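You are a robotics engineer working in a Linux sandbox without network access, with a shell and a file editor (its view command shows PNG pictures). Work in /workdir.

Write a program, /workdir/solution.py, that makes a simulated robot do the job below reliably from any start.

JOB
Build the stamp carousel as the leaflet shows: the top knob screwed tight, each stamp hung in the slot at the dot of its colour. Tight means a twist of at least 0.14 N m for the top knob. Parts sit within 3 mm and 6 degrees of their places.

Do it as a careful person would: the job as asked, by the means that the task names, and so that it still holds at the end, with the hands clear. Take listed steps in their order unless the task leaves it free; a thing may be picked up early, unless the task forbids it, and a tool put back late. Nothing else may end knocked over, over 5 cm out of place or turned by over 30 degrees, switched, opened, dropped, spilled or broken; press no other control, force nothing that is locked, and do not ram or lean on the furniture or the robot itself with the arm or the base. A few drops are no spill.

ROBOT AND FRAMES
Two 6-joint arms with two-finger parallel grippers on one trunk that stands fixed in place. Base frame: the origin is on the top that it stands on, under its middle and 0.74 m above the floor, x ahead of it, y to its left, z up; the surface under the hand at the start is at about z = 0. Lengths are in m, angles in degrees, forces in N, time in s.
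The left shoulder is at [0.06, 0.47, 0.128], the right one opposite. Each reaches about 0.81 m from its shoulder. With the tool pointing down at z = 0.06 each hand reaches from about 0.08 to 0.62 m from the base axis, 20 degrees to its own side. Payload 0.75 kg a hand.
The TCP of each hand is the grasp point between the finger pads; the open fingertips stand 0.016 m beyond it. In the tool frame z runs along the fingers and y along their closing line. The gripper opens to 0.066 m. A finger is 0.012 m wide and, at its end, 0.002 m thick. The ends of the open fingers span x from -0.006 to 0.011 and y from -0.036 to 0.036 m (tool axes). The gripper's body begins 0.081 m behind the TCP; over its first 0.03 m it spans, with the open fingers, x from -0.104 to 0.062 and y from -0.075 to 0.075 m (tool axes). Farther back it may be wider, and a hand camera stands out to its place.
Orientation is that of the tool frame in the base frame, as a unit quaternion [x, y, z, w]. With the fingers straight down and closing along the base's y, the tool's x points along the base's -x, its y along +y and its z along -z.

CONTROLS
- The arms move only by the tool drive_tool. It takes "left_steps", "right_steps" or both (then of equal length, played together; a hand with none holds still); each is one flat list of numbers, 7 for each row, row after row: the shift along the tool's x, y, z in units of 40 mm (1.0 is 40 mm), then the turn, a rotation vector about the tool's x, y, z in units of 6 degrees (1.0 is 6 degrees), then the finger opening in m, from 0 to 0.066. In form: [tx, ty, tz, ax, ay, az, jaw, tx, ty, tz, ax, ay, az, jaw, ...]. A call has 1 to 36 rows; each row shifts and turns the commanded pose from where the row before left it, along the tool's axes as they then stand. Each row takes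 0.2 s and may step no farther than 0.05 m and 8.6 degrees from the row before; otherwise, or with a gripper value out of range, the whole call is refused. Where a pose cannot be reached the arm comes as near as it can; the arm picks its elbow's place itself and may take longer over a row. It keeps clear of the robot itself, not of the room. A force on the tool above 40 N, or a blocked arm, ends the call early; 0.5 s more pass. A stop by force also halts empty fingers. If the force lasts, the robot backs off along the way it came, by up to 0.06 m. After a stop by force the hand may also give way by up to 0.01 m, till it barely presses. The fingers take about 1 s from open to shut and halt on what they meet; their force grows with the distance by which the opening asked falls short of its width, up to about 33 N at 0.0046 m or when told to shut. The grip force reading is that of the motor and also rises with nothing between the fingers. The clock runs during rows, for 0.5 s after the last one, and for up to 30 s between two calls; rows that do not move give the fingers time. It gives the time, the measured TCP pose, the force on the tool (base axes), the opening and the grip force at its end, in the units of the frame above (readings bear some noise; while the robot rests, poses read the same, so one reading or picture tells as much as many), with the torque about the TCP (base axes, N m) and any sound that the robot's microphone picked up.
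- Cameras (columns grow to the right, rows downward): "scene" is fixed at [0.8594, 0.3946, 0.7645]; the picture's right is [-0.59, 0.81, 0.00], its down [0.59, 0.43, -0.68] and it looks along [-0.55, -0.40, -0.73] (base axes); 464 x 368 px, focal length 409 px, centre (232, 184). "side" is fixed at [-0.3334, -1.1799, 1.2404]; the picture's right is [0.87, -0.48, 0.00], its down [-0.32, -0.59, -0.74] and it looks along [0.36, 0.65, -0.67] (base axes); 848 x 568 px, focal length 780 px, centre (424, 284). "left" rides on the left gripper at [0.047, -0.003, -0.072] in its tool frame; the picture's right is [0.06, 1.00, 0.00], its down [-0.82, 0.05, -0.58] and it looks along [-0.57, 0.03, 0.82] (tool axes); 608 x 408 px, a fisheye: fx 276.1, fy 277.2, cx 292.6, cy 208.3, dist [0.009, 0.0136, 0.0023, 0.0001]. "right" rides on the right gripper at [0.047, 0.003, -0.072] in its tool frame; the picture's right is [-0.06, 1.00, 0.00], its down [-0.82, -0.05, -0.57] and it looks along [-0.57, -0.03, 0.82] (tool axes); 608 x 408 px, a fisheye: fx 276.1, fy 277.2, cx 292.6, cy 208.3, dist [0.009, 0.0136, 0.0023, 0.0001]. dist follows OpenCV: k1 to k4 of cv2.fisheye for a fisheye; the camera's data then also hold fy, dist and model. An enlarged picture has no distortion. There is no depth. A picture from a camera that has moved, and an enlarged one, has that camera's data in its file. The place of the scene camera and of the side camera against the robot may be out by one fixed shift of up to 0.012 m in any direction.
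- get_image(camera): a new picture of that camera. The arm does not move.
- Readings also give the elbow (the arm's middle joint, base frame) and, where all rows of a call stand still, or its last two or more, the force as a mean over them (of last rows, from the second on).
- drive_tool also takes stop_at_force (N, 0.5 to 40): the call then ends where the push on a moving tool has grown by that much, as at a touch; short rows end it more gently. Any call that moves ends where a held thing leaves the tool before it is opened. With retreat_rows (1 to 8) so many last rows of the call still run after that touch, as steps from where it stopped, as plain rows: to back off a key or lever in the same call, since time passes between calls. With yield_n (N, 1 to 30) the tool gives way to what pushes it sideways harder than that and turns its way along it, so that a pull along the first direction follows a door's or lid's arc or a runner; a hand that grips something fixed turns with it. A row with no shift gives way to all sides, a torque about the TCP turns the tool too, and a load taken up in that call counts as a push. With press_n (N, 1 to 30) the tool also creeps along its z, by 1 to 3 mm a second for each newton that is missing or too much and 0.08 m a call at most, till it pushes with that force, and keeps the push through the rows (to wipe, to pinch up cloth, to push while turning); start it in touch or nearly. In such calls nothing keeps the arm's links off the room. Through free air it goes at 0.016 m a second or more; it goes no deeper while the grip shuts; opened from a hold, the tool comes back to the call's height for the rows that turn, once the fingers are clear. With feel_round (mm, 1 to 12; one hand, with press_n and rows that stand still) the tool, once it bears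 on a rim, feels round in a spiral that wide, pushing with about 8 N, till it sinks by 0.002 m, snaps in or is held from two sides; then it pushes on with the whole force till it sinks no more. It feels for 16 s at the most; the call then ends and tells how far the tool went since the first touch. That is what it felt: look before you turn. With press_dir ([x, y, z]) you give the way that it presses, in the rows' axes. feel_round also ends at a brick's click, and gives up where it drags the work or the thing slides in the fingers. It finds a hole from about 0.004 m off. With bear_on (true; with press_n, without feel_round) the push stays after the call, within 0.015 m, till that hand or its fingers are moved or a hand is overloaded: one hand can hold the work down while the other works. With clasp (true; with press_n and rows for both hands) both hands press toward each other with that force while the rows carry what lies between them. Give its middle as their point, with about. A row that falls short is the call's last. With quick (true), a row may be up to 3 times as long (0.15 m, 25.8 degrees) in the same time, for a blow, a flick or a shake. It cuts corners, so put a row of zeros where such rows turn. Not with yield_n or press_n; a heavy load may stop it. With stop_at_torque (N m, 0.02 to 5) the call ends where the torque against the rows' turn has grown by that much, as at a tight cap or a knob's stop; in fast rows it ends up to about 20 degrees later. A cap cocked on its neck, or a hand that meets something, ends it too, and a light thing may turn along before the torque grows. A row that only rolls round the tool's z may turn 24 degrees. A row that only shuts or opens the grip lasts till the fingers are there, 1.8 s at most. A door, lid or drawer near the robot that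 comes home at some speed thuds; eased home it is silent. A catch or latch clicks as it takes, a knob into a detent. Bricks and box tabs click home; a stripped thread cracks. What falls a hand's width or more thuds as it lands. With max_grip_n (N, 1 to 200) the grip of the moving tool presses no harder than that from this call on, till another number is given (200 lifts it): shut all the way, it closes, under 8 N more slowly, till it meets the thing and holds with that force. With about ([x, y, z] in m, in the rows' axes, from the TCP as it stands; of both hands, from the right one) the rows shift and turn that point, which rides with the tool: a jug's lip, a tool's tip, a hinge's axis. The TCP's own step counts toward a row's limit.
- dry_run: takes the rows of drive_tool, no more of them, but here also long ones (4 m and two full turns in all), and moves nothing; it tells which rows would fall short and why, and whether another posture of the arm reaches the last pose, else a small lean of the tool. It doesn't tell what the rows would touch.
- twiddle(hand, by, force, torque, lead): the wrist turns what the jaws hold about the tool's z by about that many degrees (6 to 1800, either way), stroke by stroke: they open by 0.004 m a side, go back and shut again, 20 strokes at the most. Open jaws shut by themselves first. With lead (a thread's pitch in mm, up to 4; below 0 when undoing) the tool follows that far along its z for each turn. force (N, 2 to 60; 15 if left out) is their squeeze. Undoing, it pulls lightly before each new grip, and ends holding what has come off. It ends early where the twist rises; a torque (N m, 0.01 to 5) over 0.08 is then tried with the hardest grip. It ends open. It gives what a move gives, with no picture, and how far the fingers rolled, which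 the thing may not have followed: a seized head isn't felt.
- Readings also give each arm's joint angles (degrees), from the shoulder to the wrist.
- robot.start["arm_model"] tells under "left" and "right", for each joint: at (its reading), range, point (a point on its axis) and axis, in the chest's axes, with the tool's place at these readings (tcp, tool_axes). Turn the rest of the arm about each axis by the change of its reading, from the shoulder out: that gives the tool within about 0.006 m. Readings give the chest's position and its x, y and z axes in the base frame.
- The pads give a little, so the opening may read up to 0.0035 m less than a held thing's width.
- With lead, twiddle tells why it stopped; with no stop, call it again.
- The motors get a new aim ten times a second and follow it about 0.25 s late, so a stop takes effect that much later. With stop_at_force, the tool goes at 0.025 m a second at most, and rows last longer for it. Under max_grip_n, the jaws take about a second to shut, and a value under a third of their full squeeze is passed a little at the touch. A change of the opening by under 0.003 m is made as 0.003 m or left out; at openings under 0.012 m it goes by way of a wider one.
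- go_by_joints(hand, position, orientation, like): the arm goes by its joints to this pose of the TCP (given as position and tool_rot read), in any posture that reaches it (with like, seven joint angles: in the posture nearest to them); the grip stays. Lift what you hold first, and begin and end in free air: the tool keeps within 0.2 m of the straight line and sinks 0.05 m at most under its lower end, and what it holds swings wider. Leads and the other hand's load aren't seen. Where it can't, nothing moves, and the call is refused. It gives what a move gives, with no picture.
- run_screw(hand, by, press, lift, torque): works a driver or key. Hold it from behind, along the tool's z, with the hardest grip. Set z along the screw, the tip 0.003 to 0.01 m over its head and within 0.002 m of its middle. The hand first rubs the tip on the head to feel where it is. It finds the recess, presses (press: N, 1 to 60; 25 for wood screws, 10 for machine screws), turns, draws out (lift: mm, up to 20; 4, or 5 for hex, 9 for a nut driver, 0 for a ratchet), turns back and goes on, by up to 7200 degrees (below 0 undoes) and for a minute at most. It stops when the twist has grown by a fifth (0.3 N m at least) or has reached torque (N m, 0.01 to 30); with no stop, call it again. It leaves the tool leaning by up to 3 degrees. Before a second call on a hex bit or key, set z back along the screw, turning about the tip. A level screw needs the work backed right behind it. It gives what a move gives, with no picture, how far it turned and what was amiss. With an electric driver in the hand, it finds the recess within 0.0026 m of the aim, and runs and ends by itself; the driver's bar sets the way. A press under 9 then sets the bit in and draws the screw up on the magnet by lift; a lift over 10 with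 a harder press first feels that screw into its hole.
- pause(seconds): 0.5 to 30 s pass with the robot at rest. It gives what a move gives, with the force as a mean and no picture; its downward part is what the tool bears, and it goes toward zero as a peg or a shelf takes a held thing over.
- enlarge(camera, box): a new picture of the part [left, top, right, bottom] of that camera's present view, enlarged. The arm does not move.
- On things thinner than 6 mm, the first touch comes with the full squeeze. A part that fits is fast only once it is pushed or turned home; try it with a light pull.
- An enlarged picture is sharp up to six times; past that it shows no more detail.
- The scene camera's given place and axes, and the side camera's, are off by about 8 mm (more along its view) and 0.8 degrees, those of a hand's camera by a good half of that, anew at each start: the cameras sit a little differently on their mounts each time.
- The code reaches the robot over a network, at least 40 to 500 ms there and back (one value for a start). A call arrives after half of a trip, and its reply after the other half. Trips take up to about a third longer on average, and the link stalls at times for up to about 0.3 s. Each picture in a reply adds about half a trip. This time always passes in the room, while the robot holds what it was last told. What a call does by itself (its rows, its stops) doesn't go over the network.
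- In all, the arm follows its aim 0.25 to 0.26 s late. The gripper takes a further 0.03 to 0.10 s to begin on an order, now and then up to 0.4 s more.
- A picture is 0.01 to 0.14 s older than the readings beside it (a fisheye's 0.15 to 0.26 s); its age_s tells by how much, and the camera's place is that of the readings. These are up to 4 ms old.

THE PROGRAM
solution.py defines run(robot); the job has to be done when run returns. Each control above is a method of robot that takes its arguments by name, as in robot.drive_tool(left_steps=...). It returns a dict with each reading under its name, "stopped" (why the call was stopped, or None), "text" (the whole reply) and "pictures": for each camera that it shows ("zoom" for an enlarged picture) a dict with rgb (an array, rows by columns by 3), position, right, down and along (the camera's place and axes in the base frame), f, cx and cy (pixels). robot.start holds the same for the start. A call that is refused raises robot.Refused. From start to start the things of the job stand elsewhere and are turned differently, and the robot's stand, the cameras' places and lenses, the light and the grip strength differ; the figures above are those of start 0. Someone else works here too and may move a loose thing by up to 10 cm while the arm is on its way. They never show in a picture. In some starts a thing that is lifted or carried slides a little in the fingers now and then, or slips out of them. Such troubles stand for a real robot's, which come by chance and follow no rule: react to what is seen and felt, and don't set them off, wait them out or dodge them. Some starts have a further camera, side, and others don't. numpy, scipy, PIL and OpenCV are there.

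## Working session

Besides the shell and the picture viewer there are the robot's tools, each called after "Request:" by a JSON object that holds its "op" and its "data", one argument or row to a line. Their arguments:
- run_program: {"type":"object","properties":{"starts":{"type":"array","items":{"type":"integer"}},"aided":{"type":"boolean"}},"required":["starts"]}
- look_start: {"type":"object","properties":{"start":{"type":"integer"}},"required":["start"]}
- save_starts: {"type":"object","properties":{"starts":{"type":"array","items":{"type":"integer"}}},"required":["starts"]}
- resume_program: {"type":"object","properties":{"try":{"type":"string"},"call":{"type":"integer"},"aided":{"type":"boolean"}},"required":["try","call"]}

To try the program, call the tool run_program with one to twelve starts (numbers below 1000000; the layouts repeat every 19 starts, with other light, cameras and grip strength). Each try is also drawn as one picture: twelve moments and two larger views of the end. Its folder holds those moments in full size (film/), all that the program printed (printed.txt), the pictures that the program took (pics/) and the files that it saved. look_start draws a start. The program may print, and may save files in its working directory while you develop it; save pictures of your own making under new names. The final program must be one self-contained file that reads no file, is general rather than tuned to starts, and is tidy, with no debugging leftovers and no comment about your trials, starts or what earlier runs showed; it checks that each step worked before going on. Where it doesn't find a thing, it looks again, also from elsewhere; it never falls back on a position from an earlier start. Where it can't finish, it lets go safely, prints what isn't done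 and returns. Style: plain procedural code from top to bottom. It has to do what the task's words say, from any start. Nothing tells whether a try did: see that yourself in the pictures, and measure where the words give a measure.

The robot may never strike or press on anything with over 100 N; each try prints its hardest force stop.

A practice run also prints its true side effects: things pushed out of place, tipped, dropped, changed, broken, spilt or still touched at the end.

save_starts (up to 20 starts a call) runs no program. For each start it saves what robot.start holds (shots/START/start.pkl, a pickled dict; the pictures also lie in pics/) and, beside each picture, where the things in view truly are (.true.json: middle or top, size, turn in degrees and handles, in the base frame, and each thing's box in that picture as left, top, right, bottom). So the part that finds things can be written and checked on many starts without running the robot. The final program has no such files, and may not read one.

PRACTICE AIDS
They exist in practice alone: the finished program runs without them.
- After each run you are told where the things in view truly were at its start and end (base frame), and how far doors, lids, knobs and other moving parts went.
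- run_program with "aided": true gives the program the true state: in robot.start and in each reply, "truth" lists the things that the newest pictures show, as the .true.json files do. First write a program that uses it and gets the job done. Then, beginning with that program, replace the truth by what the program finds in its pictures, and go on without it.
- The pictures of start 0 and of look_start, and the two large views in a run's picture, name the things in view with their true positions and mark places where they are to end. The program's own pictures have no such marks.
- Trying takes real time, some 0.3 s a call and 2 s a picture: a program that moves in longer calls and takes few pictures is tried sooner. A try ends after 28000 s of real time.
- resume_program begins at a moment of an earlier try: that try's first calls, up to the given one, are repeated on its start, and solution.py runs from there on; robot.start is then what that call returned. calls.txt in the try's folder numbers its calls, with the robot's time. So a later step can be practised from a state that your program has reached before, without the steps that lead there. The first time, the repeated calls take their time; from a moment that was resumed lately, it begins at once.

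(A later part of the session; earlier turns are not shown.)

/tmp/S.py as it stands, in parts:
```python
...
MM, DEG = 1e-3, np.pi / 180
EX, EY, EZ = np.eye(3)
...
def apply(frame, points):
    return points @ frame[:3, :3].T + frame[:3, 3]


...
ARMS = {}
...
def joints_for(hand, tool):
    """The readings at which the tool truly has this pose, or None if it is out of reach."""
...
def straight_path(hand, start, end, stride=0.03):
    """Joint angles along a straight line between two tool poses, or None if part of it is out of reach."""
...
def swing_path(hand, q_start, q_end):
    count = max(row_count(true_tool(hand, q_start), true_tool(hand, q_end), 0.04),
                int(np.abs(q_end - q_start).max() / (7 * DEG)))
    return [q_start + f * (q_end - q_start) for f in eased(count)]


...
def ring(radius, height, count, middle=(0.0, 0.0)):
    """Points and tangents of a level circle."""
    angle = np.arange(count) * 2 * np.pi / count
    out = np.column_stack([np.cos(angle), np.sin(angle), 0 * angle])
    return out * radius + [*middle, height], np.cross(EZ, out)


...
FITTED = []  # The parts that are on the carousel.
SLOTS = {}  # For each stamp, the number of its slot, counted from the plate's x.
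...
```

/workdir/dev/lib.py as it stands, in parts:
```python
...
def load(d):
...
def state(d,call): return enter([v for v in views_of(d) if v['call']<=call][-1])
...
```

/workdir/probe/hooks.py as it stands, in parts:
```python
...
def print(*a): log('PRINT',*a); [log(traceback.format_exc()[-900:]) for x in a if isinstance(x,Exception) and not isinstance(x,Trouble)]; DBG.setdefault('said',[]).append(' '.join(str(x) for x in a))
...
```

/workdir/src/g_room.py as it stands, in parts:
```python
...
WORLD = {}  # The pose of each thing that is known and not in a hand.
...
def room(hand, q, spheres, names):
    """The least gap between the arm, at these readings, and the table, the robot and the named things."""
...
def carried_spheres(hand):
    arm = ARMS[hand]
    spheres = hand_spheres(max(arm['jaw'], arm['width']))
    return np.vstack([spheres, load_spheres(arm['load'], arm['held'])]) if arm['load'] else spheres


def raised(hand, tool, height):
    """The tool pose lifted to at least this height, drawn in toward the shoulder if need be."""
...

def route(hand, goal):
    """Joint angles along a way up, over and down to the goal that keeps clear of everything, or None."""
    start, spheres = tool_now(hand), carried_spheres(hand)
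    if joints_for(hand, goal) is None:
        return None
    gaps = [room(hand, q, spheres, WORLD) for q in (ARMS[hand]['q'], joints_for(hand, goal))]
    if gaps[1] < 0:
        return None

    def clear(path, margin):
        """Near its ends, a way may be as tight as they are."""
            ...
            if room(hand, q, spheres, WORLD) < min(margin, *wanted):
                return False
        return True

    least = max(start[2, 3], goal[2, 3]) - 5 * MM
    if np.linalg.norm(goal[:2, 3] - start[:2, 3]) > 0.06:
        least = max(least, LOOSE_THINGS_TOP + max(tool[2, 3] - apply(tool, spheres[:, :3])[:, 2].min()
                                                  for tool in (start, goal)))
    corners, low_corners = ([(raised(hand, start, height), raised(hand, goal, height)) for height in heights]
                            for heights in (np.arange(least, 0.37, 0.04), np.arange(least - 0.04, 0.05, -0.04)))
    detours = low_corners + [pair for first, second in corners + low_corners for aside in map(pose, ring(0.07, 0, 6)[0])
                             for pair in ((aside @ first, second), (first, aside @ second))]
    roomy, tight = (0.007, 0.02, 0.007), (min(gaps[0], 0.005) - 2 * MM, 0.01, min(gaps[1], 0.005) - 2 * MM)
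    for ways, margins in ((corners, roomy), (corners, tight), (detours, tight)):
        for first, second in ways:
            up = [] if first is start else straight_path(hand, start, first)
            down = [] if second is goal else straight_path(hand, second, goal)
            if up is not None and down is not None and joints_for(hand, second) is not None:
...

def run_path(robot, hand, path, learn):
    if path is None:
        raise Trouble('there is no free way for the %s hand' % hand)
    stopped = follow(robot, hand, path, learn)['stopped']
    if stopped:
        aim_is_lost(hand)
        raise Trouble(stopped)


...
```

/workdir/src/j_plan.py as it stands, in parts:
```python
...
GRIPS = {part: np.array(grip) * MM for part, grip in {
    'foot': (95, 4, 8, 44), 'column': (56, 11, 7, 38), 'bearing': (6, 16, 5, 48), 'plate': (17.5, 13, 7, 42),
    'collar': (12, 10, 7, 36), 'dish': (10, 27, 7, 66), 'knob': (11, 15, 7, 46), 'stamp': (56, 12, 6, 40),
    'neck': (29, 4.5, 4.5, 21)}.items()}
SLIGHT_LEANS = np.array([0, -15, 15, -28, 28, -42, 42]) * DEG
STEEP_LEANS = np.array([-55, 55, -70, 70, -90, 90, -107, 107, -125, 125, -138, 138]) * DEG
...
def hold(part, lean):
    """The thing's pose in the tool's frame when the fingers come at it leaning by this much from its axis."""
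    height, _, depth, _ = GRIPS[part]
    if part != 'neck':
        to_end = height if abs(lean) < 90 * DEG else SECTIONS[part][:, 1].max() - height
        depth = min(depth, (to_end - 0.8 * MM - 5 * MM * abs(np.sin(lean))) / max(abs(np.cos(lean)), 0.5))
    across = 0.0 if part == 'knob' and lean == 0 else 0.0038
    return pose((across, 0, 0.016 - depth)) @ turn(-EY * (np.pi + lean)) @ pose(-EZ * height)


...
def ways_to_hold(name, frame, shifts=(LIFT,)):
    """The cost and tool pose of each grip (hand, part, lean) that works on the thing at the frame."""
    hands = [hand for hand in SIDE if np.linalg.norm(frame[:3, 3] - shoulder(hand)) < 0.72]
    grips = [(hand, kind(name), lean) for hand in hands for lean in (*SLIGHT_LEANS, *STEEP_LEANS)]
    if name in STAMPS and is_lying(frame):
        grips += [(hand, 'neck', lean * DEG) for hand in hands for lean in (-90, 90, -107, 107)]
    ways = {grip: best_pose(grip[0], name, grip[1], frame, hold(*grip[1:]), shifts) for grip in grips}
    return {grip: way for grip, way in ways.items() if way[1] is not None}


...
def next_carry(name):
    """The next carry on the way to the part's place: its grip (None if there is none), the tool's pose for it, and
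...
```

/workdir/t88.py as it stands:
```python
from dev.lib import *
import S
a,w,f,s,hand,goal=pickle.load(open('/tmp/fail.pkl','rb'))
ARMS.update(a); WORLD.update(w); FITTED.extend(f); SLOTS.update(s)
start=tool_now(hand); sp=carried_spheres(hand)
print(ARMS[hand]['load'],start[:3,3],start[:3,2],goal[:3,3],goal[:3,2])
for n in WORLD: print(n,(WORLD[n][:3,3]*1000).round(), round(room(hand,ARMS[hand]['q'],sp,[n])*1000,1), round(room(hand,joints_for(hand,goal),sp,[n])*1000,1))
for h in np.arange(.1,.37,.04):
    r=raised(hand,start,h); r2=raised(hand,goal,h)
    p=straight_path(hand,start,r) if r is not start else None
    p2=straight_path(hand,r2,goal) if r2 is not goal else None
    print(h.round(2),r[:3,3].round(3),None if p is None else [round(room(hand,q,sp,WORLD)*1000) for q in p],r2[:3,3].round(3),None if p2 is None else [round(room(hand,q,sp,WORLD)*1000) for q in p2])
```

Request:
{"op": "run_program", "data": {
  "starts": [191,211,79,195,215,216,84,220,222,225],
  "aided": true
}}

```text
start 191: the program ran to its end; ended at 784 s after 319 calls; force stops 0; side effects: none; picture: runs/044_start191/film.png
truly, at the start (base frame, m): carousel foot middle [0.265, 0.01, 0.083], turned -90.0 degrees; chrome column middle [0.286, 0.317, 0.038], turned -89.0 degrees; brass bearing middle [0.226, 0.316, 0.013], turned -89.0 degrees; slotted plate middle [0.233, 0.203, 0.02], turned -89.0 degrees; teal collar middle [0.166, 0.315, 0.018], turned -89.0 degrees; clip dish middle [0.329, -0.39, 0.018], turned -93.0 degrees; round stamp middle [0.3, -0.2, 0.04], turned -90.0 degrees; round stamp middle [0.22, -0.258, 0.04], turned -90.0 degrees; round stamp middle [0.393, -0.317, 0.013], turned 93.0 degrees; round stamp middle [0.22, -0.142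, 0.04], turned -90.0 degrees; round stamp middle [0.212, -0.326, 0.04], turned 88.0 degrees; round stamp middle [0.34, -0.256, 0.04], turned 107.0 degrees; round stamp middle [0.22, -0.2, 0.04], turned -90.0 degrees; round stamp middle [0.3, -0.142, 0.04], turned -90.0 degrees; top knob middle [0.264, -0.386, 0.019], turned -165.0 degrees; leaflet middle [0.474, -0.052, 0.133], turned -91.0 degrees
truly, at the end (base frame, m): carousel foot middle [0.229, -0.017, 0.083], turned -88.0 degrees; chrome column middle [0.368, 0.23, 0.01], turned 50.0 degrees; brass bearing middle [0.226, 0.316, 0.013], turned -89.0 degrees; slotted plate middle [0.233, 0.203, 0.02], turned -89.0 degrees; teal collar middle [0.166, 0.315, 0.018], turned -89.0 degrees; clip dish middle [0.329, -0.39, 0.018], turned -93.0 degrees; round stamp middle [0.3, -0.2, 0.04], turned -90.0 degrees; round stamp middle [0.22, -0.258, 0.04], turned -90.0 degrees; round stamp middle [0.393, -0.317, 0.013], turned 93.0 degrees; round stamp middle [0.22, -0.142, 0.04], turned -90.0 degrees; round stamp middle [0.212, -0.326, 0.04], turned 88.0 degrees; round stamp middle [0.34, -0.256, 0.04], turned 107.0 degrees; round stamp middle [0.22, -0.2, 0.04], turned -90.0 degrees; round stamp middle [0.3, -0.142, 0.04], turned -90.0 degrees; top knob middle [0.264, -0.386, 0.019], turned -165.0 degrees; stamp board middle [0.255, -0.27, 0.004], turned -90.0 degrees
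Trying again: dropped column | Trying again: stopped in row 23 (left hand): the held thing left the tool; the commanded pose is now the measured one | Trying again: stopped in row 4 (left hand): the held thing left the tool; the commanded pose is now the measured one | Trying again: stopped in row 4 (left hand): the held thing left the tool; the commanded pose is now the measured one | Trying again: stopped in row 4 (left hand): the held thing left the tool; the commanded pose is now the measured one | Trying again: the fingers missed the column | Trying again: stopped in row 4 (left hand): th

start 211: the program ran to its end; ended at 1220 s after 694 calls; force stops 0; side effects: none; picture: runs/044_start211/film.png
truly, at the start (base frame, m): carousel foot middle [0.365, 0.01, 0.083], turned -90.0 degrees; chrome column middle [0.452, 0.353, 0.01], turned 99.0 degrees; brass bearing middle [0.374, 0.396, 0.011], turned -66.0 degrees; slotted plate middle [0.343, 0.228, 0.02], turned -82.0 degrees; teal collar middle [0.261, 0.33, 0.018], turned -82.0 degrees; clip dish middle [0.448, -0.399, 0.018], turned -139.0 degrees; round stamp middle [0.4, -0.2, 0.04], turned -90.0 degrees; round stamp middle [0.32, -0.258, 0.04], turned -90.0 degrees; round stamp middle [0.428, -0.316, 0.04], turned 124.0 degrees; round stamp middle [0.32, -0.142, 0.04], turned -90.0 degrees; round stamp middle [0.32, -0.316, 0.04], turned -90.0 degrees; round stamp middle [0.438, -0.25, 0.04], turned 134.0 degrees; round stamp middle [0.32, -0.2, 0.04], turned -90.0 degrees; round stamp middle [0.4, -0.142, 0.04], turned -90.0 degrees; top knob middle [0.325, -0.372, 0.019], turned 60.0 degrees; carousel parts board middle [0.332, 0.259, 0.004], turned -82.0 degrees
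truly, at the end (base frame, m): carousel foot middle [0.229, -0.035, 0.083], turned -93.0 degrees; chrome column middle [0.229, -0.035, 0.05], turned 30.0 degrees; brass bearing middle [0.229, -0.035, 0.085], turned 138.0 degrees; slotted plate middle [0.229, -0.035, 0.102], turned -136.0 degrees; teal collar middle [0.229, -0.035, 0.124], turned -150.0 degrees; clip dish middle [0.229, -0.035, 0.144], turned -136.0 degrees; round stamp middle [0.186, -0.079, 0.083], turned -87.0 degrees; round stamp middle [0.228, -0.097, 0.083], turned -31.0 degrees; round stamp middle [0.274, -0.08, 0.083], turned -119.0 degrees; round stamp middle [0.292, -0.035, 0.083], turned 34.0 degrees; round stamp middle [0.274, 0.008, 0.083], turned 161.0 degrees; round stamp middle [0.23, 0.026, 0.083], turned 16.0 degrees; round stamp middle [0.186, 0.011, 0.083], turned 159.0 degrees; round stamp middle [0.166, -0.033, 0.083], turned -136.0 degrees; top knob middle [0.229, -0.035, 0.166], turned 69.0 degrees; stamp board middle [0.355, -0.27, 0.004], turned -90.0 degrees
Trying again: dropped dish | Trying again: dropped white | Trying again: dropped blue | The carousel is built.

start 79: the program ran to its end; ended at 1669 s after 804 calls; force stops 0; side effects: none; picture: runs/044_start79/film.png
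truly, at the start (base frame, m): carousel foot middle [0.365, 0.01, 0.083], turned -90.0 degrees; chrome column middle [0.418, 0.372, 0.038], turned 144.0 degrees; brass bearing middle [0.352, 0.355, 0.013], turned -93.0 degrees; slotted plate middle [0.353, 0.242, 0.02], turned -93.0 degrees; teal collar middle [0.292, 0.358, 0.018], turned -93.0 degrees; clip dish middle [0.4, -0.388, 0.018], turned -90.0 degrees; round stamp middle [0.4, -0.2, 0.04], turned -90.0 degrees; round stamp middle [0.32, -0.258, 0.04], turned -90.0 degrees; round stamp middle [0.371, -0.312, 0.04], turned -94.0 degrees; round stamp middle [0.32, -0.142, 0.04], turned -90.0 degrees; round stamp middle [0.32, -0.316, 0.04], turned -90.0 degrees; round stamp middle [0.504, -0.27, 0.013], turned 92.0 degrees; round stamp middle [0.32, -0.2, 0.04], turned -90.0 degrees; round stamp middle [0.4, -0.142, 0.04], turned -90.0 degrees; top knob middle [0.339, -0.377, 0.019], turned 44.0 degrees; stamp board middle [0.355, -0.27, 0.004], turned -90.0 degrees
truly, at the end (base frame, m): carousel foot middle [0.237, -0.045, 0.083], turned -92.0 degrees; chrome column middle [0.237, -0.045, 0.05], turned 78.0 degrees; brass bearing middle [0.237, -0.045, 0.085], turned -36.0 degrees; slotted plate middle [0.237, -0.045, 0.102], turned -137.0 degrees; teal collar middle [0.237, -0.045, 0.124], turned -162.0 degrees; clip dish middle [0.237, -0.045, 0.144], turned -24.0 degrees; round stamp middle [0.194, -0.086, 0.083], turned -87.0 degrees; round stamp middle [0.237, -0.106, 0.083], turned 60.0 degrees; round stamp middle [0.28, -0.089, 0.083], turned 7.0 degrees; round stamp middle [0.299, -0.047, 0.083], turned -18.0 degrees; round stamp middle [0.284, -0.002, 0.083], turned 97.0 degrees; round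 stamp middle [0.238, 0.017, 0.083], turned 25.0 degrees; round stamp middle [0.195, 0.001, 0.083], turned 175.0 degrees; round stamp middle [0.176, -0.042, 0.083], turned -139.0 degrees; top knob middle [0.237, -0.045, 0.166], turned 65.0 degrees; carousel parts board middle [0.348, 0.275, 0.004], turned -93.0 degrees
Trying again: dropped bearing | Trying again: stopped in row 6 (left hand): the held thing left the tool; the commanded pose is now the measured one | Trying again: dropped purple | Trying again: dropped orange | The carousel is built.

start 195: the program ran to its end; ended at 1309 s after 748 calls; force stops 0; side effects: none; picture: runs/044_start195/film.png
truly, at the start (base frame, m): carousel foot middle [0.365, 0.01, 0.083], turned -90.0 degrees; chrome column middle [0.404, 0.335, 0.038], turned -10.0 degrees; brass bearing middle [0.461, 0.343, 0.011], turned 151.0 degrees; slotted plate middle [0.339, 0.225, 0.02], turned -100.0 degrees; teal collar middle [0.294, 0.348, 0.018], turned -100.0 degrees; clip dish middle [0.4, -0.388, 0.018], turned -90.0 degrees; round stamp middle [0.4, -0.2, 0.04], turned -90.0 degrees; round stamp middle [0.32, -0.258, 0.04], turned -90.0 degrees; round stamp middle [0.338, -0.306, 0.04], turned -107.0 degrees; round stamp middle [0.32, -0.142, 0.04], turned -90.0 degrees; round stamp middle [0.27, -0.31, 0.04], turned -146.0 degrees; round stamp middle [0.433, -0.269, 0.04], turned 69.0 degrees; round stamp middle [0.32, -0.2, 0.04], turned -90.0 degrees; round stamp middle [0.4, -0.142, 0.04], turned -90.0 degrees; top knob middle [0.32, -0.388, 0.019], turned 0.0 degrees; stamp board middle [0.355, -0.27, 0.004], turned -90.0 degrees
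truly, at the end (base frame, m): carousel foot middle [0.229, -0.035, 0.083], turned -92.0 degrees; chrome column middle [0.23, -0.035, 0.05], turned -29.0 degrees; brass bearing middle [0.23, -0.036, 0.085], turned 115.0 degrees; slotted plate middle [0.23, -0.035, 0.102], turned -137.0 degrees; teal collar middle [0.23, -0.036, 0.124], turned -101.0 degrees; clip dish middle [0.229, -0.036, 0.144], turned -38.0 degrees; round stamp middle [0.185, -0.077, 0.083], turned -83.0 degrees; round stamp middle [0.227, -0.096, 0.083], turned -68.0 degrees; round stamp middle [0.272, -0.08, 0.083], turned 3.0 degrees; round stamp middle [0.292, -0.038, 0.083], turned 31.0 degrees; round stamp middle [0.276, 0.007, 0.083], turned 36.0 degrees; round stamp middle [0.231, 0.026, 0.083], turned -56.0 degrees; round stamp middle [0.187, 0.01, 0.083], turned -61.0 degrees; round stamp middle [0.167, -0.032, 0.083], turned -136.0 degrees; top knob middle [0.229, -0.035, 0.166], turned 57.0 degrees; stamp board middle [0.355, -0.27, 0.004], turned -90.0 degrees
Trying again: dropped collar | Trying again: dropped white | Trying again: dropped orange | The carousel is built.

start 215: the program ran to its end; ended at 1645 s after 757 calls; force stops 0; side effects: none; picture: runs/044_start215/film.png
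truly, at the start (base frame, m): carousel foot middle [0.315, -0.04, 0.083], turned -90.0 degrees; chrome column middle [0.339, 0.304, 0.038], turned -56.0 degrees; brass bearing middle [0.401, 0.278, 0.01], turned 79.0 degrees; slotted plate middle [0.289, 0.156, 0.02], turned -94.0 degrees; teal collar middle [0.192, 0.347, 0.009], turned 12.0 degrees; clip dish middle [0.407, -0.349, 0.016], turned -179.0 degrees; round stamp middle [0.35, -0.25, 0.04], turned -90.0 degrees; round stamp middle [0.219, -0.296, 0.04], turned -150.0 degrees; round stamp middle [0.312, -0.394, 0.04], turned -23.0 degrees; round stamp middle [0.27, -0.192, 0.04], turned -90.0 degrees; round stamp middle [0.252, -0.37, 0.04], turned 96.0 degrees; round stamp middle [0.442, -0.305, 0.013], turned -115.0 degrees; round stamp middle [0.27, -0.25, 0.04], turned -90.0 degrees; round stamp middle [0.35, -0.192, 0.04], turned -90.0 degrees; top knob middle [0.444, -0.452, 0.011], turned -127.0 degrees; carousel parts board middle [0.286, 0.19, 0.004], turned -94.0 degrees
truly, at the end (base frame, m): carousel foot middle [0.24, -0.047, 0.083], turned -95.0 degrees; chrome column middle [0.24, -0.047, 0.05], turned -49.0 degrees; brass bearing middle [0.24, -0.047, 0.085], turned 35.0 degrees; slotted plate middle [0.24, -0.047, 0.102], turned -140.0 degrees; teal collar middle [0.24, -0.047, 0.124], turned 168.0 degrees; clip dish middle [0.24, -0.047, 0.144], turned -169.0 degrees; round stamp middle [0.194, -0.087, 0.083], turned -88.0 degrees; round stamp middle [0.235, -0.109, 0.083], turned -110.0 degrees; round stamp middle [0.28, -0.094, 0.083], turned 126.0 degrees; round stamp middle [0.303, -0.051, 0.083], turned 28.0 degrees; round stamp middle [0.29, -0.007, 0.083], turned -65.0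 degrees; round stamp middle [0.247, 0.016, 0.083], turned 4.0 degrees; round stamp middle [0.201, 0.0, 0.083], turned 18.0 degrees; round stamp middle [0.179, -0.041, 0.083], turned -133.0 degrees; top knob middle [0.24, -0.047, 0.166], turned 145.0 degrees; stamp board middle [0.305, -0.32, 0.004], turned -90.0 degrees
Trying again: dropped column | Trying again: dropped white | Trying again: dropped yellow | The carousel is built.

start 216: the program ran to its end; ended at 2127 s after 1090 calls; force stops 0; side effects: none; picture: runs/044_start216/film.png
truly, at the start (base frame, m): carousel foot middle [0.265, -0.04, 0.083], turned -90.0 degrees; chrome column middle [0.299, 0.303, 0.038], turned -92.0 degrees; brass bearing middle [0.32, 0.358, 0.01], turned -89.0 degrees; slotted plate middle [0.24, 0.192, 0.02], turned -92.0 degrees; teal collar middle [0.179, 0.308, 0.018], turned -92.0 degrees; clip dish middle [0.3, -0.438, 0.018], turned -90.0 degrees; round stamp middle [0.3, -0.25, 0.04], turned -90.0 degrees; round stamp middle [0.22, -0.308, 0.04], turned -90.0 degrees; round stamp middle [0.323, -0.379, 0.04], turned 8.0 degrees; round stamp middle [0.22, -0.192, 0.04], turned -90.0 degrees; round stamp middle [0.12, -0.345, 0.013], turned 66.0 degrees; round stamp middle [0.332, -0.31, 0.04], turned -9.0 degrees; round stamp middle [0.22, -0.25, 0.04], turned -90.0 degrees; round stamp middle [0.3, -0.192, 0.04], turned -90.0 degrees; top knob middle [0.22, -0.438, 0.019], turned 0.0 degrees; leaflet middle [0.486, -0.154, 0.133], turned -95.0 degrees
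truly, at the end (base frame, m): carousel foot middle [0.265, -0.04, 0.083], turned -90.0 degrees; chrome column middle [0.265, -0.039, 0.05], turned -148.0 degrees; brass bearing middle [0.266, -0.04, 0.085], turned 124.0 degrees; slotted plate middle [0.266, -0.04, 0.102], turned -140.0 degrees; teal collar middle [0.266, -0.04, 0.124], turned -136.0 degrees; clip dish middle [0.266, -0.04, 0.144], turned -98.0 degrees; round stamp middle [0.219, -0.079, 0.083], turned -91.0 degrees; round stamp middle [0.26, -0.101, 0.083], turned -46.0 degrees; round stamp middle [0.306, -0.086, 0.083], turned 117.0 degrees; round stamp middle [0.328, -0.045, 0.083], turned 25.0 degrees; round stamp middle [0.314, 0.0, 0.083], turned 31.0 degrees; round stamp middle [0.271, 0.021, 0.083], turned -166.0 degrees; round stamp middle [0.225, 0.007, 0.083], turned 174.0 degrees; round stamp middle [0.203, -0.035, 0.083], turned -138.0 degrees; top knob middle [0.265, -0.04, 0.166], turned 58.0 degrees; stamp board middle [0.255, -0.32, 0.004], turned -90.0 degrees
Trying again: the collar is not where it was | Trying again: dropped dish | Trying again: dropped purple | Trying again: there is no free way for the right hand | Trying again: there is no free way for the right hand | Trying again: there is no free way for the right hand | Trying again: there is no free way for the right hand | Trying again: the fingers missed the blue stamp | Trying again: there is no free way for the right hand | Trying again: dropped blue | The carousel is built.

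start 84: the program ran to its end; ended at 1644 s after 798 calls; force stops 0; side effects: none; picture: runs/044_start84/film.png
truly, at the start (base frame, m): carousel foot middle [0.315, -0.04, 0.083], turned -90.0 degrees; chrome column middle [0.364, 0.311, 0.038], turned -83.0 degrees; brass bearing middle [0.37, 0.361, 0.011], turned 8.0 degrees; slotted plate middle [0.26, 0.218, 0.02], turned -103.0 degrees; teal collar middle [0.219, 0.36, 0.018], turned 150.0 degrees; clip dish middle [0.353, -0.447, 0.018], turned 24.0 degrees; round stamp middle [0.35, -0.25, 0.04], turned -90.0 degrees; round stamp middle [0.27, -0.308, 0.04], turned -90.0 degrees; round stamp middle [0.449, -0.361, 0.013], turned 82.0 degrees; round stamp middle [0.27, -0.192, 0.04], turned -90.0 degrees; round stamp middle [0.27, -0.366, 0.04], turned -90.0 degrees; round stamp middle [0.327, -0.348, 0.04], turned -155.0 degrees; round stamp middle [0.27, -0.25, 0.04], turned -90.0 degrees; round stamp middle [0.35, -0.192, 0.04], turned -90.0 degrees; top knob middle [0.288, -0.44, 0.019], turned 79.0 degrees; stamp board middle [0.305, -0.32, 0.004], turned -90.0 degrees
truly, at the end (base frame, m): carousel foot middle [0.242, -0.053, 0.083], turned -98.0 degrees; chrome column middle [0.242, -0.052, 0.05], turned -103.0 degrees; brass bearing middle [0.242, -0.053, 0.085], turned -130.0 degrees; slotted plate middle [0.243, -0.053, 0.102], turned -137.0 degrees; teal collar middle [0.242, -0.053, 0.124], turned 162.0 degrees; clip dish middle [0.242, -0.054, 0.144], turned 72.0 degrees; round stamp middle [0.199, -0.095, 0.083], turned -87.0 degrees; round stamp middle [0.241, -0.114, 0.083], turned -43.0 degrees; round stamp middle [0.285, -0.099, 0.083], turned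 28.0 degrees; round stamp middle [0.306, -0.055, 0.083], turned 76.0 degrees; round stamp middle [0.288, -0.013, 0.083], turned 106.0 degrees; round stamp middle [0.244, 0.009, 0.083], turned -6.0 degrees; round stamp middle [0.202, -0.008, 0.083], turned 178.0 degrees; round stamp middle [0.18, -0.049, 0.083], turned -145.0 degrees; top knob middle [0.242, -0.053, 0.166], turned 149.0 degrees; stamp board middle [0.305, -0.32, 0.004], turned -90.0 degrees
Trying again: the foot has moved | Trying again: dropped knob | Trying again: dropped purple | Trying again: dropped green | The carousel is built.

start 220: the program ran to its end; ended at 1526 s after 830 calls; force stops 0; side effects: none; picture: runs/044_start220/film.png
truly, at the start (base frame, m): carousel foot middle [0.365, 0.01, 0.083], turned -90.0 degrees; chrome column middle [0.394, 0.404, 0.01], turned 177.0 degrees; brass bearing middle [0.341, 0.325, 0.013], turned -87.0 degrees; slotted plate middle [0.353, 0.213, 0.02], turned -87.0 degrees; teal collar middle [0.281, 0.322, 0.018], turned -87.0 degrees; clip dish middle [0.4, -0.388, 0.018], turned -90.0 degrees; round stamp middle [0.4, -0.2, 0.04], turned -90.0 degrees; round stamp middle [0.32, -0.258, 0.04], turned -90.0 degrees; round stamp middle [0.505, -0.277, 0.013], turned -89.0 degrees; round stamp middle [0.32, -0.142, 0.04], turned -90.0 degrees; round stamp middle [0.305, -0.325, 0.04], turned 44.0 degrees; round stamp middle [0.4, -0.258, 0.04], turned -90.0 degrees; round stamp middle [0.32, -0.2, 0.04], turned -90.0 degrees; round stamp middle [0.4, -0.142, 0.04], turned -90.0 degrees; top knob middle [0.32, -0.388, 0.019], turned 0.0 degrees; carousel parts board middle [0.345, 0.245, 0.004], turned -87.0 degrees
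truly, at the end (base frame, m): carousel foot middle [0.234, -0.05, 0.083], turned -100.0 degrees; chrome column middle [0.235, -0.05, 0.05], turned -44.0 degrees; brass bearing middle [0.235, -0.05, 0.085], turned -43.0 degrees; slotted plate middle [0.235, -0.05, 0.102], turned -139.0 degrees; teal collar middle [0.234, -0.05, 0.124], turned -125.0 degrees; clip dish middle [0.234, -0.05, 0.144], turned -40.0 degrees; round stamp middle [0.189, -0.09, 0.083], turned -89.0 degrees; round stamp middle [0.23, -0.11, 0.083], turned -50.0 degrees; round stamp middle [0.276, -0.095, 0.083], turned 104.0 degrees; round stamp middle [0.296, -0.053, 0.083], turned -23.0 degrees; round stamp middle [0.281, -0.011, 0.083], turned -124.0 degrees; round stamp middle [0.24, 0.013, 0.083], turned -72.0 degrees; round stamp middle [0.193, -0.004, 0.083], turned 167.0 degrees; round stamp middle [0.173, -0.044, 0.083], turned 95.0 degrees; top knob middle [0.234, -0.05, 0.166], turned 0.0 degrees; stamp board middle [0.355, -0.27, 0.004], turned -90.0 degrees
Trying again: the collar is not where it was | Trying again: dropped collar | Trying again: dropped brown | Trying again: dropped purple | The carousel is built.

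start 222: the program ran to its end; ended at 1159 s after 646 calls; force stops 0; side effects: none; picture: runs/044_start222/film.png
truly, at the start (base frame, m): carousel foot middle [0.265, -0.04, 0.083], turned -90.0 degrees; chrome column middle [0.28, 0.308, 0.038], turned -100.0 degrees; brass bearing middle [0.305, 0.36, 0.01], turned -22.0 degrees; slotted plate middle [0.208, 0.205, 0.02], turned -100.0 degrees; teal collar middle [0.195, 0.359, 0.018], turned 131.0 degrees; clip dish middle [0.332, -0.438, 0.018], turned 54.0 degrees; round stamp middle [0.3, -0.25, 0.04], turned -90.0 degrees; round stamp middle [0.17, -0.313, 0.04], turned 161.0 degrees; round stamp middle [0.3, -0.366, 0.04], turned -90.0 degrees; round stamp middle [0.22, -0.192, 0.04], turned -90.0 degrees; round stamp middle [0.189, -0.4, 0.04], turned 176.0 degrees; round stamp middle [0.394, -0.353, 0.013], turned -66.0 degrees; round stamp middle [0.22, -0.25, 0.04], turned -90.0 degrees; round stamp middle [0.3, -0.192, 0.04], turned -90.0 degrees; top knob middle [0.253, -0.436, 0.019], turned -99.0 degrees; leaflet middle [0.502, -0.065, 0.133], turned -89.0 degrees
truly, at the end (base frame, m): carousel foot middle [0.264, -0.04, 0.083], turned -90.0 degrees; chrome column middle [0.264, -0.04, 0.05], turned -132.0 degrees; brass bearing middle [0.264, -0.04, 0.085], turned -94.0 degrees; slotted plate middle [0.264, -0.04, 0.102], turned -139.0 degrees; teal collar middle [0.264, -0.04, 0.124], turned -32.0 degrees; clip dish middle [0.264, -0.04, 0.144], turned 92.0 degrees; round stamp middle [0.217, -0.079, 0.083], turned -87.0 degrees; round stamp middle [0.26, -0.1, 0.083], turned -169.0 degrees; round stamp middle [0.304, -0.086, 0.083], turned 10.0 degrees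; round stamp middle [0.326, -0.046, 0.083], turned 29.0 degrees; round stamp middle [0.313, 0.0, 0.083], turned 6.0 degrees; round stamp middle [0.27, 0.023, 0.083], turned -170.0 degrees; round stamp middle [0.225, 0.008, 0.083], turned 144.0 degrees; round stamp middle [0.203, -0.034, 0.083], turned -145.0 degrees; top knob middle [0.264, -0.04, 0.166], turned -47.0 degrees; stamp board middle [0.255, -0.32, 0.004], turned -90.0 degrees
Trying again: dropped bearing | Trying again: dropped white | Trying again: dropped yellow | The carousel is built.

start 225: the program ran to its end; ended at 1416 s after 755 calls; force stops 0; side effects: none; picture: runs/044_start225/film.png
truly, at the start (base frame, m): carousel foot middle [0.315, 0.01, 0.083], turned -90.0 degrees; chrome column middle [0.342, 0.342, 0.038], turned -108.0 degrees; brass bearing middle [0.358, 0.382, 0.013], turned -173.0 degrees; slotted plate middle [0.256, 0.251, 0.02], turned -108.0 degrees; teal collar middle [0.228, 0.379, 0.018], turned -108.0 degrees; clip dish middle [0.332, -0.343, 0.018], turned 93.0 degrees; round stamp middle [0.35, -0.2, 0.04], turned -90.0 degrees; round stamp middle [0.231, -0.258, 0.04], turned -21.0 degrees; round stamp middle [0.452, -0.293, 0.013], turned 115.0 degrees; round stamp middle [0.27, -0.142, 0.04], turned -90.0 degrees; round stamp middle [0.27, -0.316, 0.04], turned -90.0 degrees; round stamp middle [0.35, -0.258, 0.04], turned -90.0 degrees; round stamp middle [0.27, -0.2, 0.04], turned -90.0 degrees; round stamp middle [0.35, -0.142, 0.04], turned -90.0 degrees; top knob middle [0.312, -0.417, 0.019], turned 106.0 degrees; stamp board middle [0.305, -0.27, 0.004], turned -90.0 degrees
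truly, at the end (base frame, m): carousel foot middle [0.216, -0.026, 0.083], turned -88.0 degrees; chrome column middle [0.217, -0.026, 0.05], turned -132.0 degrees; brass bearing middle [0.217, -0.025, 0.085], turned -95.0 degrees; slotted plate middle [0.217, -0.026, 0.102], turned -139.0 degrees; teal collar middle [0.217, -0.026, 0.124], turned 23.0 degrees; clip dish middle [0.217, -0.026, 0.144], turned 134.0 degrees; round stamp middle [0.17, -0.066, 0.083], turned -100.0 degrees; round stamp middle [0.214, -0.086, 0.083], turned 19.0 degrees; round stamp middle [0.258, -0.07, 0.083], turned -122.0 degrees; round stamp middle [0.279, -0.029, 0.083], turned 0.0 degrees; round stamp middle [0.265, 0.016, 0.083], turned 94.0 degrees; round stamp middle [0.22, 0.035, 0.083], turned 144.0 degrees; round stamp middle [0.176, 0.02, 0.083], turned -38.0 degrees; round stamp middle [0.154, -0.021, 0.083], turned -145.0 degrees; top knob middle [0.216, -0.026, 0.166], turned 169.0 degrees; carousel parts board middle [0.26, 0.284, 0.004], turned -108.0 degrees
Trying again: dropped collar | Trying again: dropped white | Trying again: dropped red | The carousel is built.
```

```bash
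cd /workdir; sed -n '/DROPPING/,$p' runs/044_start191/log.txt | grep -vE "TEXT|carousel|noted" | cut -c1-150 | head -70
```

```text
63 DROPPING column [281 321 70]
64   jaw 27 [1 0 -5] w26.9 g0
65   slide l [280 322 167] short [-0.2 0.9 -0.9][0.0 0.0 0.1] [1 -1 -5] w26.9 g0
66   jaw 0 [0 0 -4] w0.0 g24
66 PRINT Trying again: dropped column
67   jaw 38 [-1 -0 -4] w38.1 g0
68   slide l [280 320 199] short [-0.8 0.3 -1.2][0.1 0.2 -0.0] [1 -0 -4] w38.1 g0
83   review True missing []
83  carry column ('left', 'column') lean 42 from [314 345 19] [0.82 0.57 0.00] rest None
84 go_by_joints t=206 [] [-1 0 -4] w66.1 g0
86   refine column q 1.03 [0.7 0.1 -0.2] [-0.2 0.3 0.7]
87   slide l [359 366 42] short [-2.3 -0.9 2.0][-0.3 0.3 -0.2] [10 -0 -4] w38.1 g0
88   refine column q 0.97 [-0.3 0.1 0.0] [0.0 -0.0 -0.0]
89   slide l [346 362 32] short [-0.8 0.8 1.2][0.0 0.2 -0.1] [8 -0 -3] w38.1 g0
90   slide l [341 360 27] short [-0.8 -0.4 1.4][-0.0 0.0 -0.1] [9 -1 -3] w38.1 g0
91   jaw 0 [8 -1 0] w19.3 g31
92   slide l [341 361 51] short [0.1 0.2 0.4][0.3 -0.1 0.3] [1 0 -6] w19.3 g31
93   load column [0.7 -0.5 0.3][0.2 0.1 0.7] True sup 0.80
94 STOPPED drive_tool stopped in row 23 (left hand): the held thing left the tool; the commanded pose is now the measured one
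94 SOUND heard: thud
94 PRINT Trying again: stopped in row 23 (left hand): the held thing left the tool; the commanded pose is now the measured one
95   jaw 38 [0 -0 1] w38.1 g0
96   slide l [350 236 229] short [2.7 -1.2 -6.7][0.4 0.8 0.2] [0 -1 -5] w38.1 g0
129   review True missing []
129  carry column ('left', 'column') lean 90 from [355 231 11] [-0.57 0.82 -0.00] rest [515 325 11][0.00 1.00 0.00]
130 go_by_joints t=319 [] [-1 1 0] w66.1 g0
132   refine column q 0.95 [3.2 2.6 0.0] [-0.0 0.0 8.0]
133   slide l [343 250 55] short [1.8 0.6 3.9][-0.5 -0.4 0.3] [0 -0 4] w38.1 g0
134   refine column q 0.97 [-0.2 0.5 -0.1] [0.1 0.1 0.0]
135   slide l [343 250 39] short [2.5 0.2 2.3][-0.3 -0.3 0.2] [0 -1 3] w38.1 g0
136   slide l [343 250 31] short [0.6 0.7 1.0][-0.2 -0.3 0.0] [1 -2 3] w38.1 g0
137   jaw 0 [-1 0 5] w17.4 g31
138 STOPPED drive_tool stopped in row 4 (left hand): the held thing left the tool; the commanded pose is now the measured one
138 PRINT Trying again: stopped in row 4 (left hand): the held thing left the tool; the commanded pose is now the measured one
139   jaw 38 [2 -1 -0] w38.1 g0
140   slide l [342 251 78] short [-2.3 1.9 -4.6][0.4 0.5 -0.1] [-0 -1 -5] w38.1 g0
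173   refine column q -0.06 [-5.7 5.1 -3.9] [-0.0 -0.0 0.0]
173   refine column q -0.09 [-2.0 0.9 -4.0] [0.0 -0.0 0.0]
173   review True missing []
173  carry column ('left', 'column') lean 90 from [357 232 11] [-0.61 0.79 -0.00] rest [515 325 11][0.00 1.00 0.00]
174 go_by_joints t=429 [] [-2 1 -1] w66.1 g0
176   refine column q 0.95 [2.7 1.9 0.0] [-0.0 -0.0 6.0]
177   slide l [344 251 55] short [2.6 -0.3 4.7][-0.5 -0.4 0.2] [1 0 3] w38.1 g0
178   refine column q 0.99 [-0.2 0.1 -0.1] [0.1 0.1 0.0]
179   slide l [344 251 39] short [0.8 1.1 1.6][-0.4 -0.3 0.1] [0 -2 3] w38.1 g0
180   slide l [344 251 31] short [0.7 1.0 1.3][-0.4 -0.2 0.2] [-0 -0 3] w38.1 g0
181   jaw 0 [-1 0 4] w19.0 g30
182 STOPPED drive_tool stopped in row 4 (left hand): the held thing left the tool; the commanded pose is now the measured one
182 PRINT Trying again: stopped in row 4 (left hand): the held thing left the tool; the commanded pose is now the measured one
183   jaw 38 [2 -1 0] w38.1 g0
184   slide l [342 252 75] short [0.2 0.1 -4.0][0.5 0.7 0.0] [1 -2 -6] w38.1 g0
213   review True missing []
213  carry column ('left', 'column') lean 90 from [359 233 11] [-0.72 0.69 0.00] rest [515 325 11][0.00 1.00 0.00]
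214 go_by_joints t=537 [] [0 1 3] w66.1 g0
216   refine column q 0.96 [0.1 0.1 -0.0] [-0.2 -0.2 -0.9]
217   slide l [343 249 55] short [1.8 -1.4 3.9][-0.6 -0.5 -0.5] [0 0 3] w38.1 g0
218   refine column q 0.98 [0.3 -0.0 -0.0] [0.0 0.0 -0.0]
219   slide l [344 249 39] short [1.6 -0.8 1.5][-0.2 -0.2 0.3] [-1 -0 3] w38.1 g0
220   slide l [344 249 31] short [0.6 -0.1 0.8][-0.3 -0.2 0.0] [2 -1 3] w38.1 g0
221   jaw 0 [-0 -0 6] w17.9 g31
222 STOPPED drive_tool stopped in row 4 (left hand): the held thing left the tool; the commanded pose is now the measured one
222 PRINT Trying again: stopped in row 4 (left hand): the held thing left the tool; the commanded pose is now the measured one
223   jaw 38 [1 -1 0] w38.1 g0
224   slide l [342 250 77] short [-0.9 0.8 -5.2][0.6 0.7 -0.1] [0 -1 -5] w38.1 g0
257   review True missing []
257  carry column ('left', 'column') lean 90 from [362 235 11] [-0.79 0.62 -0.00] rest [515 325 11][0.00 1.00 0.00]
258 go_by_joints t=644 [] [0 1 4] w66.1 g0
260   refine column q 0.96 [-0.1 0.0 0.0] [-0.0 -0.0 -0.1]
261   slide l [345 249 55] short [1.3 -1.7 4.4][-0.4 -0.7 0.1] [-0 -2 4] w38.1 g0
262   refine column q 1.03 [0.2 -0.2 -0.0] [0.0 0.0 -0.0]
```

```bash
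cd /workdir && sed -n '/===== blue/,/DROPPING blue/p' runs/044_start216/log.txt | grep -E "carry|NOROUTE|PRINT|jaw|load " | cut -c1-150 | head -60; ls runs/044_start216
```

```text
683  carry blue ('right', 'neck') lean 107 from [116 -347 14] [-1.00 0.03 -0.06] rest [425 -470 14][0.71 -0.71 -0.07]
692   jaw 0 [2 2 8] w20.1 g21
693   jaw 21 [0 0 1] w21.1 g0
694 PRINT Trying again: the fingers missed the blue stamp
709  carry blue ('right', 'neck') lean 107 from [117 -347 14] [-1.00 0.04 -0.07] rest [425 -470 14][0.71 -0.71 -0.07]
717   jaw 0 [1 2 5] w7.8 g21
719   load blue [-2.6 0.0 0.3][-0.0 2.2 0.2] True sup 0.90
722   load blue [-0.0 0.0 0.0][-0.0 -0.1 0.0] True sup 0.90
725   jaw 21 [2 -0 2] w20.7 g0
726  carry blue ('right', 'stamp') lean -55 from [425 -470 12] [0.71 -0.71 -0.07] rest [380 145 32][0.00 0.00 1.00]
735   jaw 0 [8 -2 -1] w22.4 g21
737   load blue [-2.3 0.8 1.5][-0.2 0.0 0.9] True sup 0.89
737 NOROUTE [373 142 88]
737 PRINT Trying again: there is no free way for the right hand
738   load blue [-0.0 -0.0 -0.0][-0.0 -0.0 0.0] True sup 0.88
741   load blue [0.0 -0.0 0.2][0.0 0.1 -0.0] True sup 0.85
744   jaw 40 [-0 -0 2] w39.4 g0
778  carry blue ('right', 'stamp') lean 0 from [425 -472 32] [-0.00 0.00 1.00] rest None
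786   jaw 0 [-1 -0 1] w22.4 g21
788   load blue [-0.6 1.6 -0.4][-1.7 -0.1 -0.0] True sup 0.83
calls.txt
fail461.pkl
fail511.pkl
fail561.pkl
fail607.pkl
fail737.pkl
film
film.png
log.txt
pics
printed.txt
solution.py
states.pkl
views0.pkl
views1.pkl
views2.pkl
views3.pkl
```

```bash
cd /workdir && sed -n '/DROPPING purple/,/===== blue/p' runs/044_start216/log.txt | grep -E "carry|NOROUTE|PRINT|DROPP" | cut -c1-150 | head -60; sed -n '/^683/,/^693/p' runs/044_start216/log.txt | cut -c1-150; cp runs/044_start216/fail461.pkl /tmp/fail.pkl; python t88.py | grep -vE "^(column|bearing|collar|dish)"
```

```text
431 DROPPING purple [267 -190 130]
434 PRINT Trying again: dropped purple
451  carry purple ('right', 'stamp') lean 55 from [195 -106 14] [-1.00 0.05 -0.06] rest [140 -125 32][0.00 0.00 1.00]
461 NOROUTE [130 -126 83]
461 PRINT Trying again: there is no free way for the right hand
501  carry purple ('right', 'stamp') lean 55 from [196 -106 14] [-1.00 0.05 -0.06] rest [140 -125 32][0.00 0.00 1.00]
511 NOROUTE [131 -127 83]
511 PRINT Trying again: there is no free way for the right hand
551  carry purple ('right', 'stamp') lean 55 from [196 -106 14] [-1.00 0.05 -0.06] rest [140 -125 32][0.00 0.00 1.00]
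561 NOROUTE [129 -127 83]
561 PRINT Trying again: there is no free way for the right hand
597  carry purple ('right', 'stamp') lean 55 from [197 -106 14] [-1.00 0.05 -0.07] rest [140 -125 32][0.00 0.00 1.00]
607 NOROUTE [131 -126 84]
607 PRINT Trying again: there is no free way for the right hand
648  carry purple ('left', 'stamp') lean 0 from [244 161 40] [0.00 0.00 1.00] rest None
683   noted purple True [-1.4 1.0 -0.5] sup 0.91
683 ===== blue t=1360 cpu=166 wall=2347
683  carry blue ('right', 'neck') lean 107 from [116 -347 14] [-1.00 0.03 -0.06] rest [425 -470 14][0.71 -0.71 -0.07]
685 go_by_joints t=1375 [] [-1 0 1] w66.0 g0
687   refine blue q 0.88 [0.3 0.8 0.1] [-0.0 -0.3 0.3]
688   slide r [131 -341 47] short [-1.0 0.0 1.8][-0.1 -0.3 0.3] [1 0 4] w20.7 g0
689   refine blue q 0.88 [0.3 0.6 0.0] [-0.0 -0.0 0.0]
690   slide r [128 -343 32] short [-0.2 -0.1 1.4][0.1 -0.0 -0.0] [1 -0 4] w20.7 g0
691   slide r [126 -344 24] short [-0.2 -0.0 0.4][0.2 -0.1 0.1] [1 0 6] w20.7 g1
692   jaw 0 [2 2 8] w20.1 g21
693   jaw 21 [0 0 1] w21.1 g0
purple [ 0.17 -0.1   0.05] [ 0.63 -0.04 -0.78] [ 0.13 -0.13  0.08] [ 0.81  0.13 -0.57]
leaflet [ 485. -162.   -1.] 23.7 21.0
parts board [235. 223.   0.] 23.7 21.0
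stamp board [ 251. -324.   -0.] 23.7 21.0
foot [265. -44.   0.] 16.9 21.0
blue [ 149. -348.   16.] 23.7 21.0
green [ 217. -196.    8.] 23.7 21.0
red [ 297. -255.    8.] 23.7 21.0
yellow [ 318. -384.    8.] 23.7 21.0
orange [ 216. -312.    8.] 23.7 21.0
plate [265. -44.  90.] 23.7 21.0
knob [265. -44. 155.] 23.7 21.0
brown [304. -92.  52.] 23.7 21.0
white [ 259. -106.   52.] 16.7 21.0
0.1 [ 0.17 -0.1   0.1 ] [16, 8, -2, -3] [ 0.13 -0.13  0.1 ] [22, 21]
0.14 [ 0.17 -0.1   0.14] [16, 11, -2, -2, 15, 18] [ 0.13 -0.13  0.14] [35, 30, 22, 21]
0.18 [ 0.17 -0.1   0.18] [16, 15, -2, -2, 18, 27, 27, 27] [ 0.13 -0.13  0.18] [35, 35, 35, 28, 21, 21]
0.22 [ 0.17 -0.1   0.22] [16, 15, -1, -1, 14, 27, 27, 27, 27, 27] [ 0.13 -0.13  0.22] [35, 35, 35, 35, 35, 26, 21, 21]
0.26 [ 0.17 -0.1   0.26] [16, 15, 3, -3, 7, 24, 27, 27, 27, 27, 27, 27] [ 0.13 -0.13  0.26] [35, 35, 35, 35, 35, 35, 34, 24, 21, 21]
0.3 [ 0.17 -0.1   0.3 ] [16, 15, 7, -3, 0, 20, 27, 27, 27, 27, 27, 27, 27, 27] [ 0.13 -0.13  0.3 ] [35, 35, 35, 35, 35, 35, 35, 35, 31, 23, 21, 21]
0.34 [ 0.17 -0.1   0.34] [17, 15, 10, -3, -3, 18, 27, 27, 27, 27, 27, 27, 27, 27, 27, 27] [ 0.13 -0.13  0.34] [35, 35, 35, 35, 35, 35, 35, 35, 35, 35, 29, 23, 21, 21]
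```

```bash
cd /workdir && cat > e.py <<'EOF'
from dev.ed import *
sub('j_plan.py','''        depth = min(depth, (to_end - 0.8 * MM - 5 * MM * abs(np.sin(lean))) / max(abs(np.cos(lean)), 0.5))
''','''        short_of_end = (to_end - 0.8 * MM - 5 * MM * abs(np.sin(lean))) / max(abs(np.cos(lean)), 0.5)
        depth = np.clip(short_of_end, depth / 2, depth)
''')
sub('j_plan.py',"'neck': (29, 4.5, 4.5, 21)","'neck': (31, 4.5, 4.5, 21)")
sub('j_plan.py',"for lean in (-90, 90, -107, 107)]","for lean in (-90, 90, -107)]")
sub('g_room.py',"np.arange(least - 0.04, 0.05, -0.04)","np.arange(least - 0.04, 0, -0.04)")
EOF
python e.py; cat > t93.py <<'EOF'
from dev.lib import *
for f in sorted(glob.glob('runs/04[14]*/fail*.pkl')):
    a,w,ft,s,hand,goal=pickle.load(open(f,'rb')); ARMS.update(a); WORLD.clear(); WORLD.update(w); FITTED[:]=ft; SLOTS.update(s)
    t=time.time(); p=route(hand,goal); print(f,p and len(p),p and round(min(room(hand,q,carried_spheres(hand),WORLD) for q in p)/MM),round(time.time()-t,1))
for part in GRIPS:
    print(part,{round(l/DEG):round(16-apply(hold(part,l),EZ*GRIPS[part][0])[2]/MM,1) for l in np.r_[SLIGHT_LEANS,STEEP_LEANS] if l>=0})
st=state('044_start191',176); print({(g[0][0],round(g[2]/DEG)):(round(c[0],2),round(c[1][2,1],2)) for fr in (WORLD['column'],) for g,c in ways_to_hold('column',fr).items()}); r=next_carry('column'); print(r)
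EOF
python t93.py | sed 's/np.float64//g'
```

```text
runs/041_start229/fail399.pkl 19 9 0.1
runs/041_start229/fail431.pkl 32 9 0.1
runs/044_start216/fail461.pkl None None 1.1
runs/044_start216/fail511.pkl None None 1.1
runs/044_start216/fail561.pkl None None 1.0
runs/044_start216/fail607.pkl None None 1.1
runs/044_start216/fail737.pkl None None 1.0
foot {0: (8.0), 15: (8.0), 28: (8.0), 42: (8.0), 55: (8.0), 70: (8.0), 90: (8.0), 107: (8.0), 125: (8.0), 138: (8.0)}
column {0: (7.0), 15: (7.0), 28: (7.0), 42: (7.0), 55: (7.0), 70: (7.0), 90: (3.5), 107: (3.5), 125: (3.5), 138: (3.5)}
bearing {0: (5.0), 15: (4.0), 28: (3.2), 42: (2.5), 55: (2.5), 70: (2.5), 90: (2.5), 107: (2.5), 125: (2.5), 138: (2.5)}
plate {0: (7.0), 15: (7.0), 28: (7.0), 42: (7.0), 55: (7.0), 70: (7.0), 90: (3.5), 107: (3.5), 125: (3.5), 138: (3.5)}
collar {0: (7.0), 15: (7.0), 28: (7.0), 42: (7.0), 55: (7.0), 70: (7.0), 90: (4.4), 107: (4.8), 125: (5.4), 138: (5.2)}
dish {0: (7.0), 15: (7.0), 28: (7.0), 42: (7.0), 55: (7.0), 70: (7.0), 90: (7.0), 107: (7.0), 125: (7.0), 138: (7.0)}
knob {0: (7.0), 15: (7.0), 28: (7.0), 42: (7.0), 55: (7.0), 70: (7.0), 90: (7.0), 107: (7.0), 125: (7.0), 138: (7.0)}
stamp {0: (6.0), 15: (6.0), 28: (6.0), 42: (6.0), 55: (6.0), 70: (6.0), 90: (4.4), 107: (4.8), 125: (5.4), 138: (5.2)}
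neck {0: (4.5), 15: (4.5), 28: (4.5), 42: (4.5), 55: (4.5), 70: (4.5), 90: (4.5), 107: (4.5), 125: (4.5), 138: (4.5)}
{('l', -90): ((1.76), (0.34)), ('l', 90): ((0.4), (-0.17)), ('l', -107): ((2.77), (0.17))}
(('left', 'column', (-1.8675022996339325)), array([[-0.58,  0.79,  0.18,  0.37],
       [ 0.76,  0.61, -0.23,  0.21],
       [-0.29, -0.  , -0.96,  0.02],
       [ 0.  ,  0.  ,  0.  ,  1.  ]]), array([[ 0.  , -1.  ,  0.  ,  0.52],
       [ 0.  ,  0.  ,  1.  ,  0.3 ],
       [-1.  ,  0.  ,  0.  ,  0.01],
       [ 0.  ,  0.  ,  0.  ,  1.  ]]))
```

```bash
cd /workdir && cat > e.py <<'EOF'
from dev.ed import *
sub('g_room.py','''def route(hand, goal):''','''def path_through(hand, stops):
    """Joint angles along straight lines from one tool pose to the next, or None."""
    legs = [straight_path(hand, start, end) for start, end in zip(stops, stops[1:]) if start is not end]
    return sum(legs, []) if all(legs) else None


def route(hand, goal):''')
cut('g_room.py','''    corners, low_corners = (''','''def run_path''','''    high, low = ([([raised(hand, start, height)], [raised(hand, goal, height)]) for height in heights]
                 for heights in (np.arange(least, 0.37, 0.04), np.arange(least - 0.04, 0, -0.04)))
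    detours = [pair for ([first], [second]), aside in product(high + low, map(pose, ring(0.07, 0, 6)[0]))
               for pair in (([aside @ first], [second]), ([aside @ start, aside @ first], [second]),
                            ([first], [aside @ second]), ([first], [aside @ second, aside @ goal]))]
    roomy, tight = (0.007, 0.02, 0.007), (min(gaps[0], 0.005) - 2 * MM, 0.01, min(gaps[1], 0.005) - 2 * MM)
    for ways, margins in ((high, roomy), (high + low + detours, tight)):
        for outward, inward in ways:
            up, down = path_through(hand, [start, *outward]), path_through(hand, [*inward, goal])
            if up is not None and down is not None and joints_for(hand, inward[0]) is not None:
                over = swing_path(hand, up[-1] if up else ARMS[hand]['q'], joints_for(hand, inward[0]))
                if all(map(clear, (up, over, down), margins)):
                    return up + over + down
    return None


''')
EOF
python e.py; python t93.py | head -7;  python t91.py 042_start204 626 orange 30 | grep route
```

```text
runs/041_start229/fail399.pkl 19 9 0.1
runs/041_start229/fail431.pkl 32 9 0.1
runs/044_start216/fail461.pkl None None 2.4
runs/044_start216/fail511.pkl None None 2.4
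runs/044_start216/fail561.pkl None None 2.3
runs/044_start216/fail607.pkl None None 2.4
runs/044_start216/fail737.pkl None None 2.0
```

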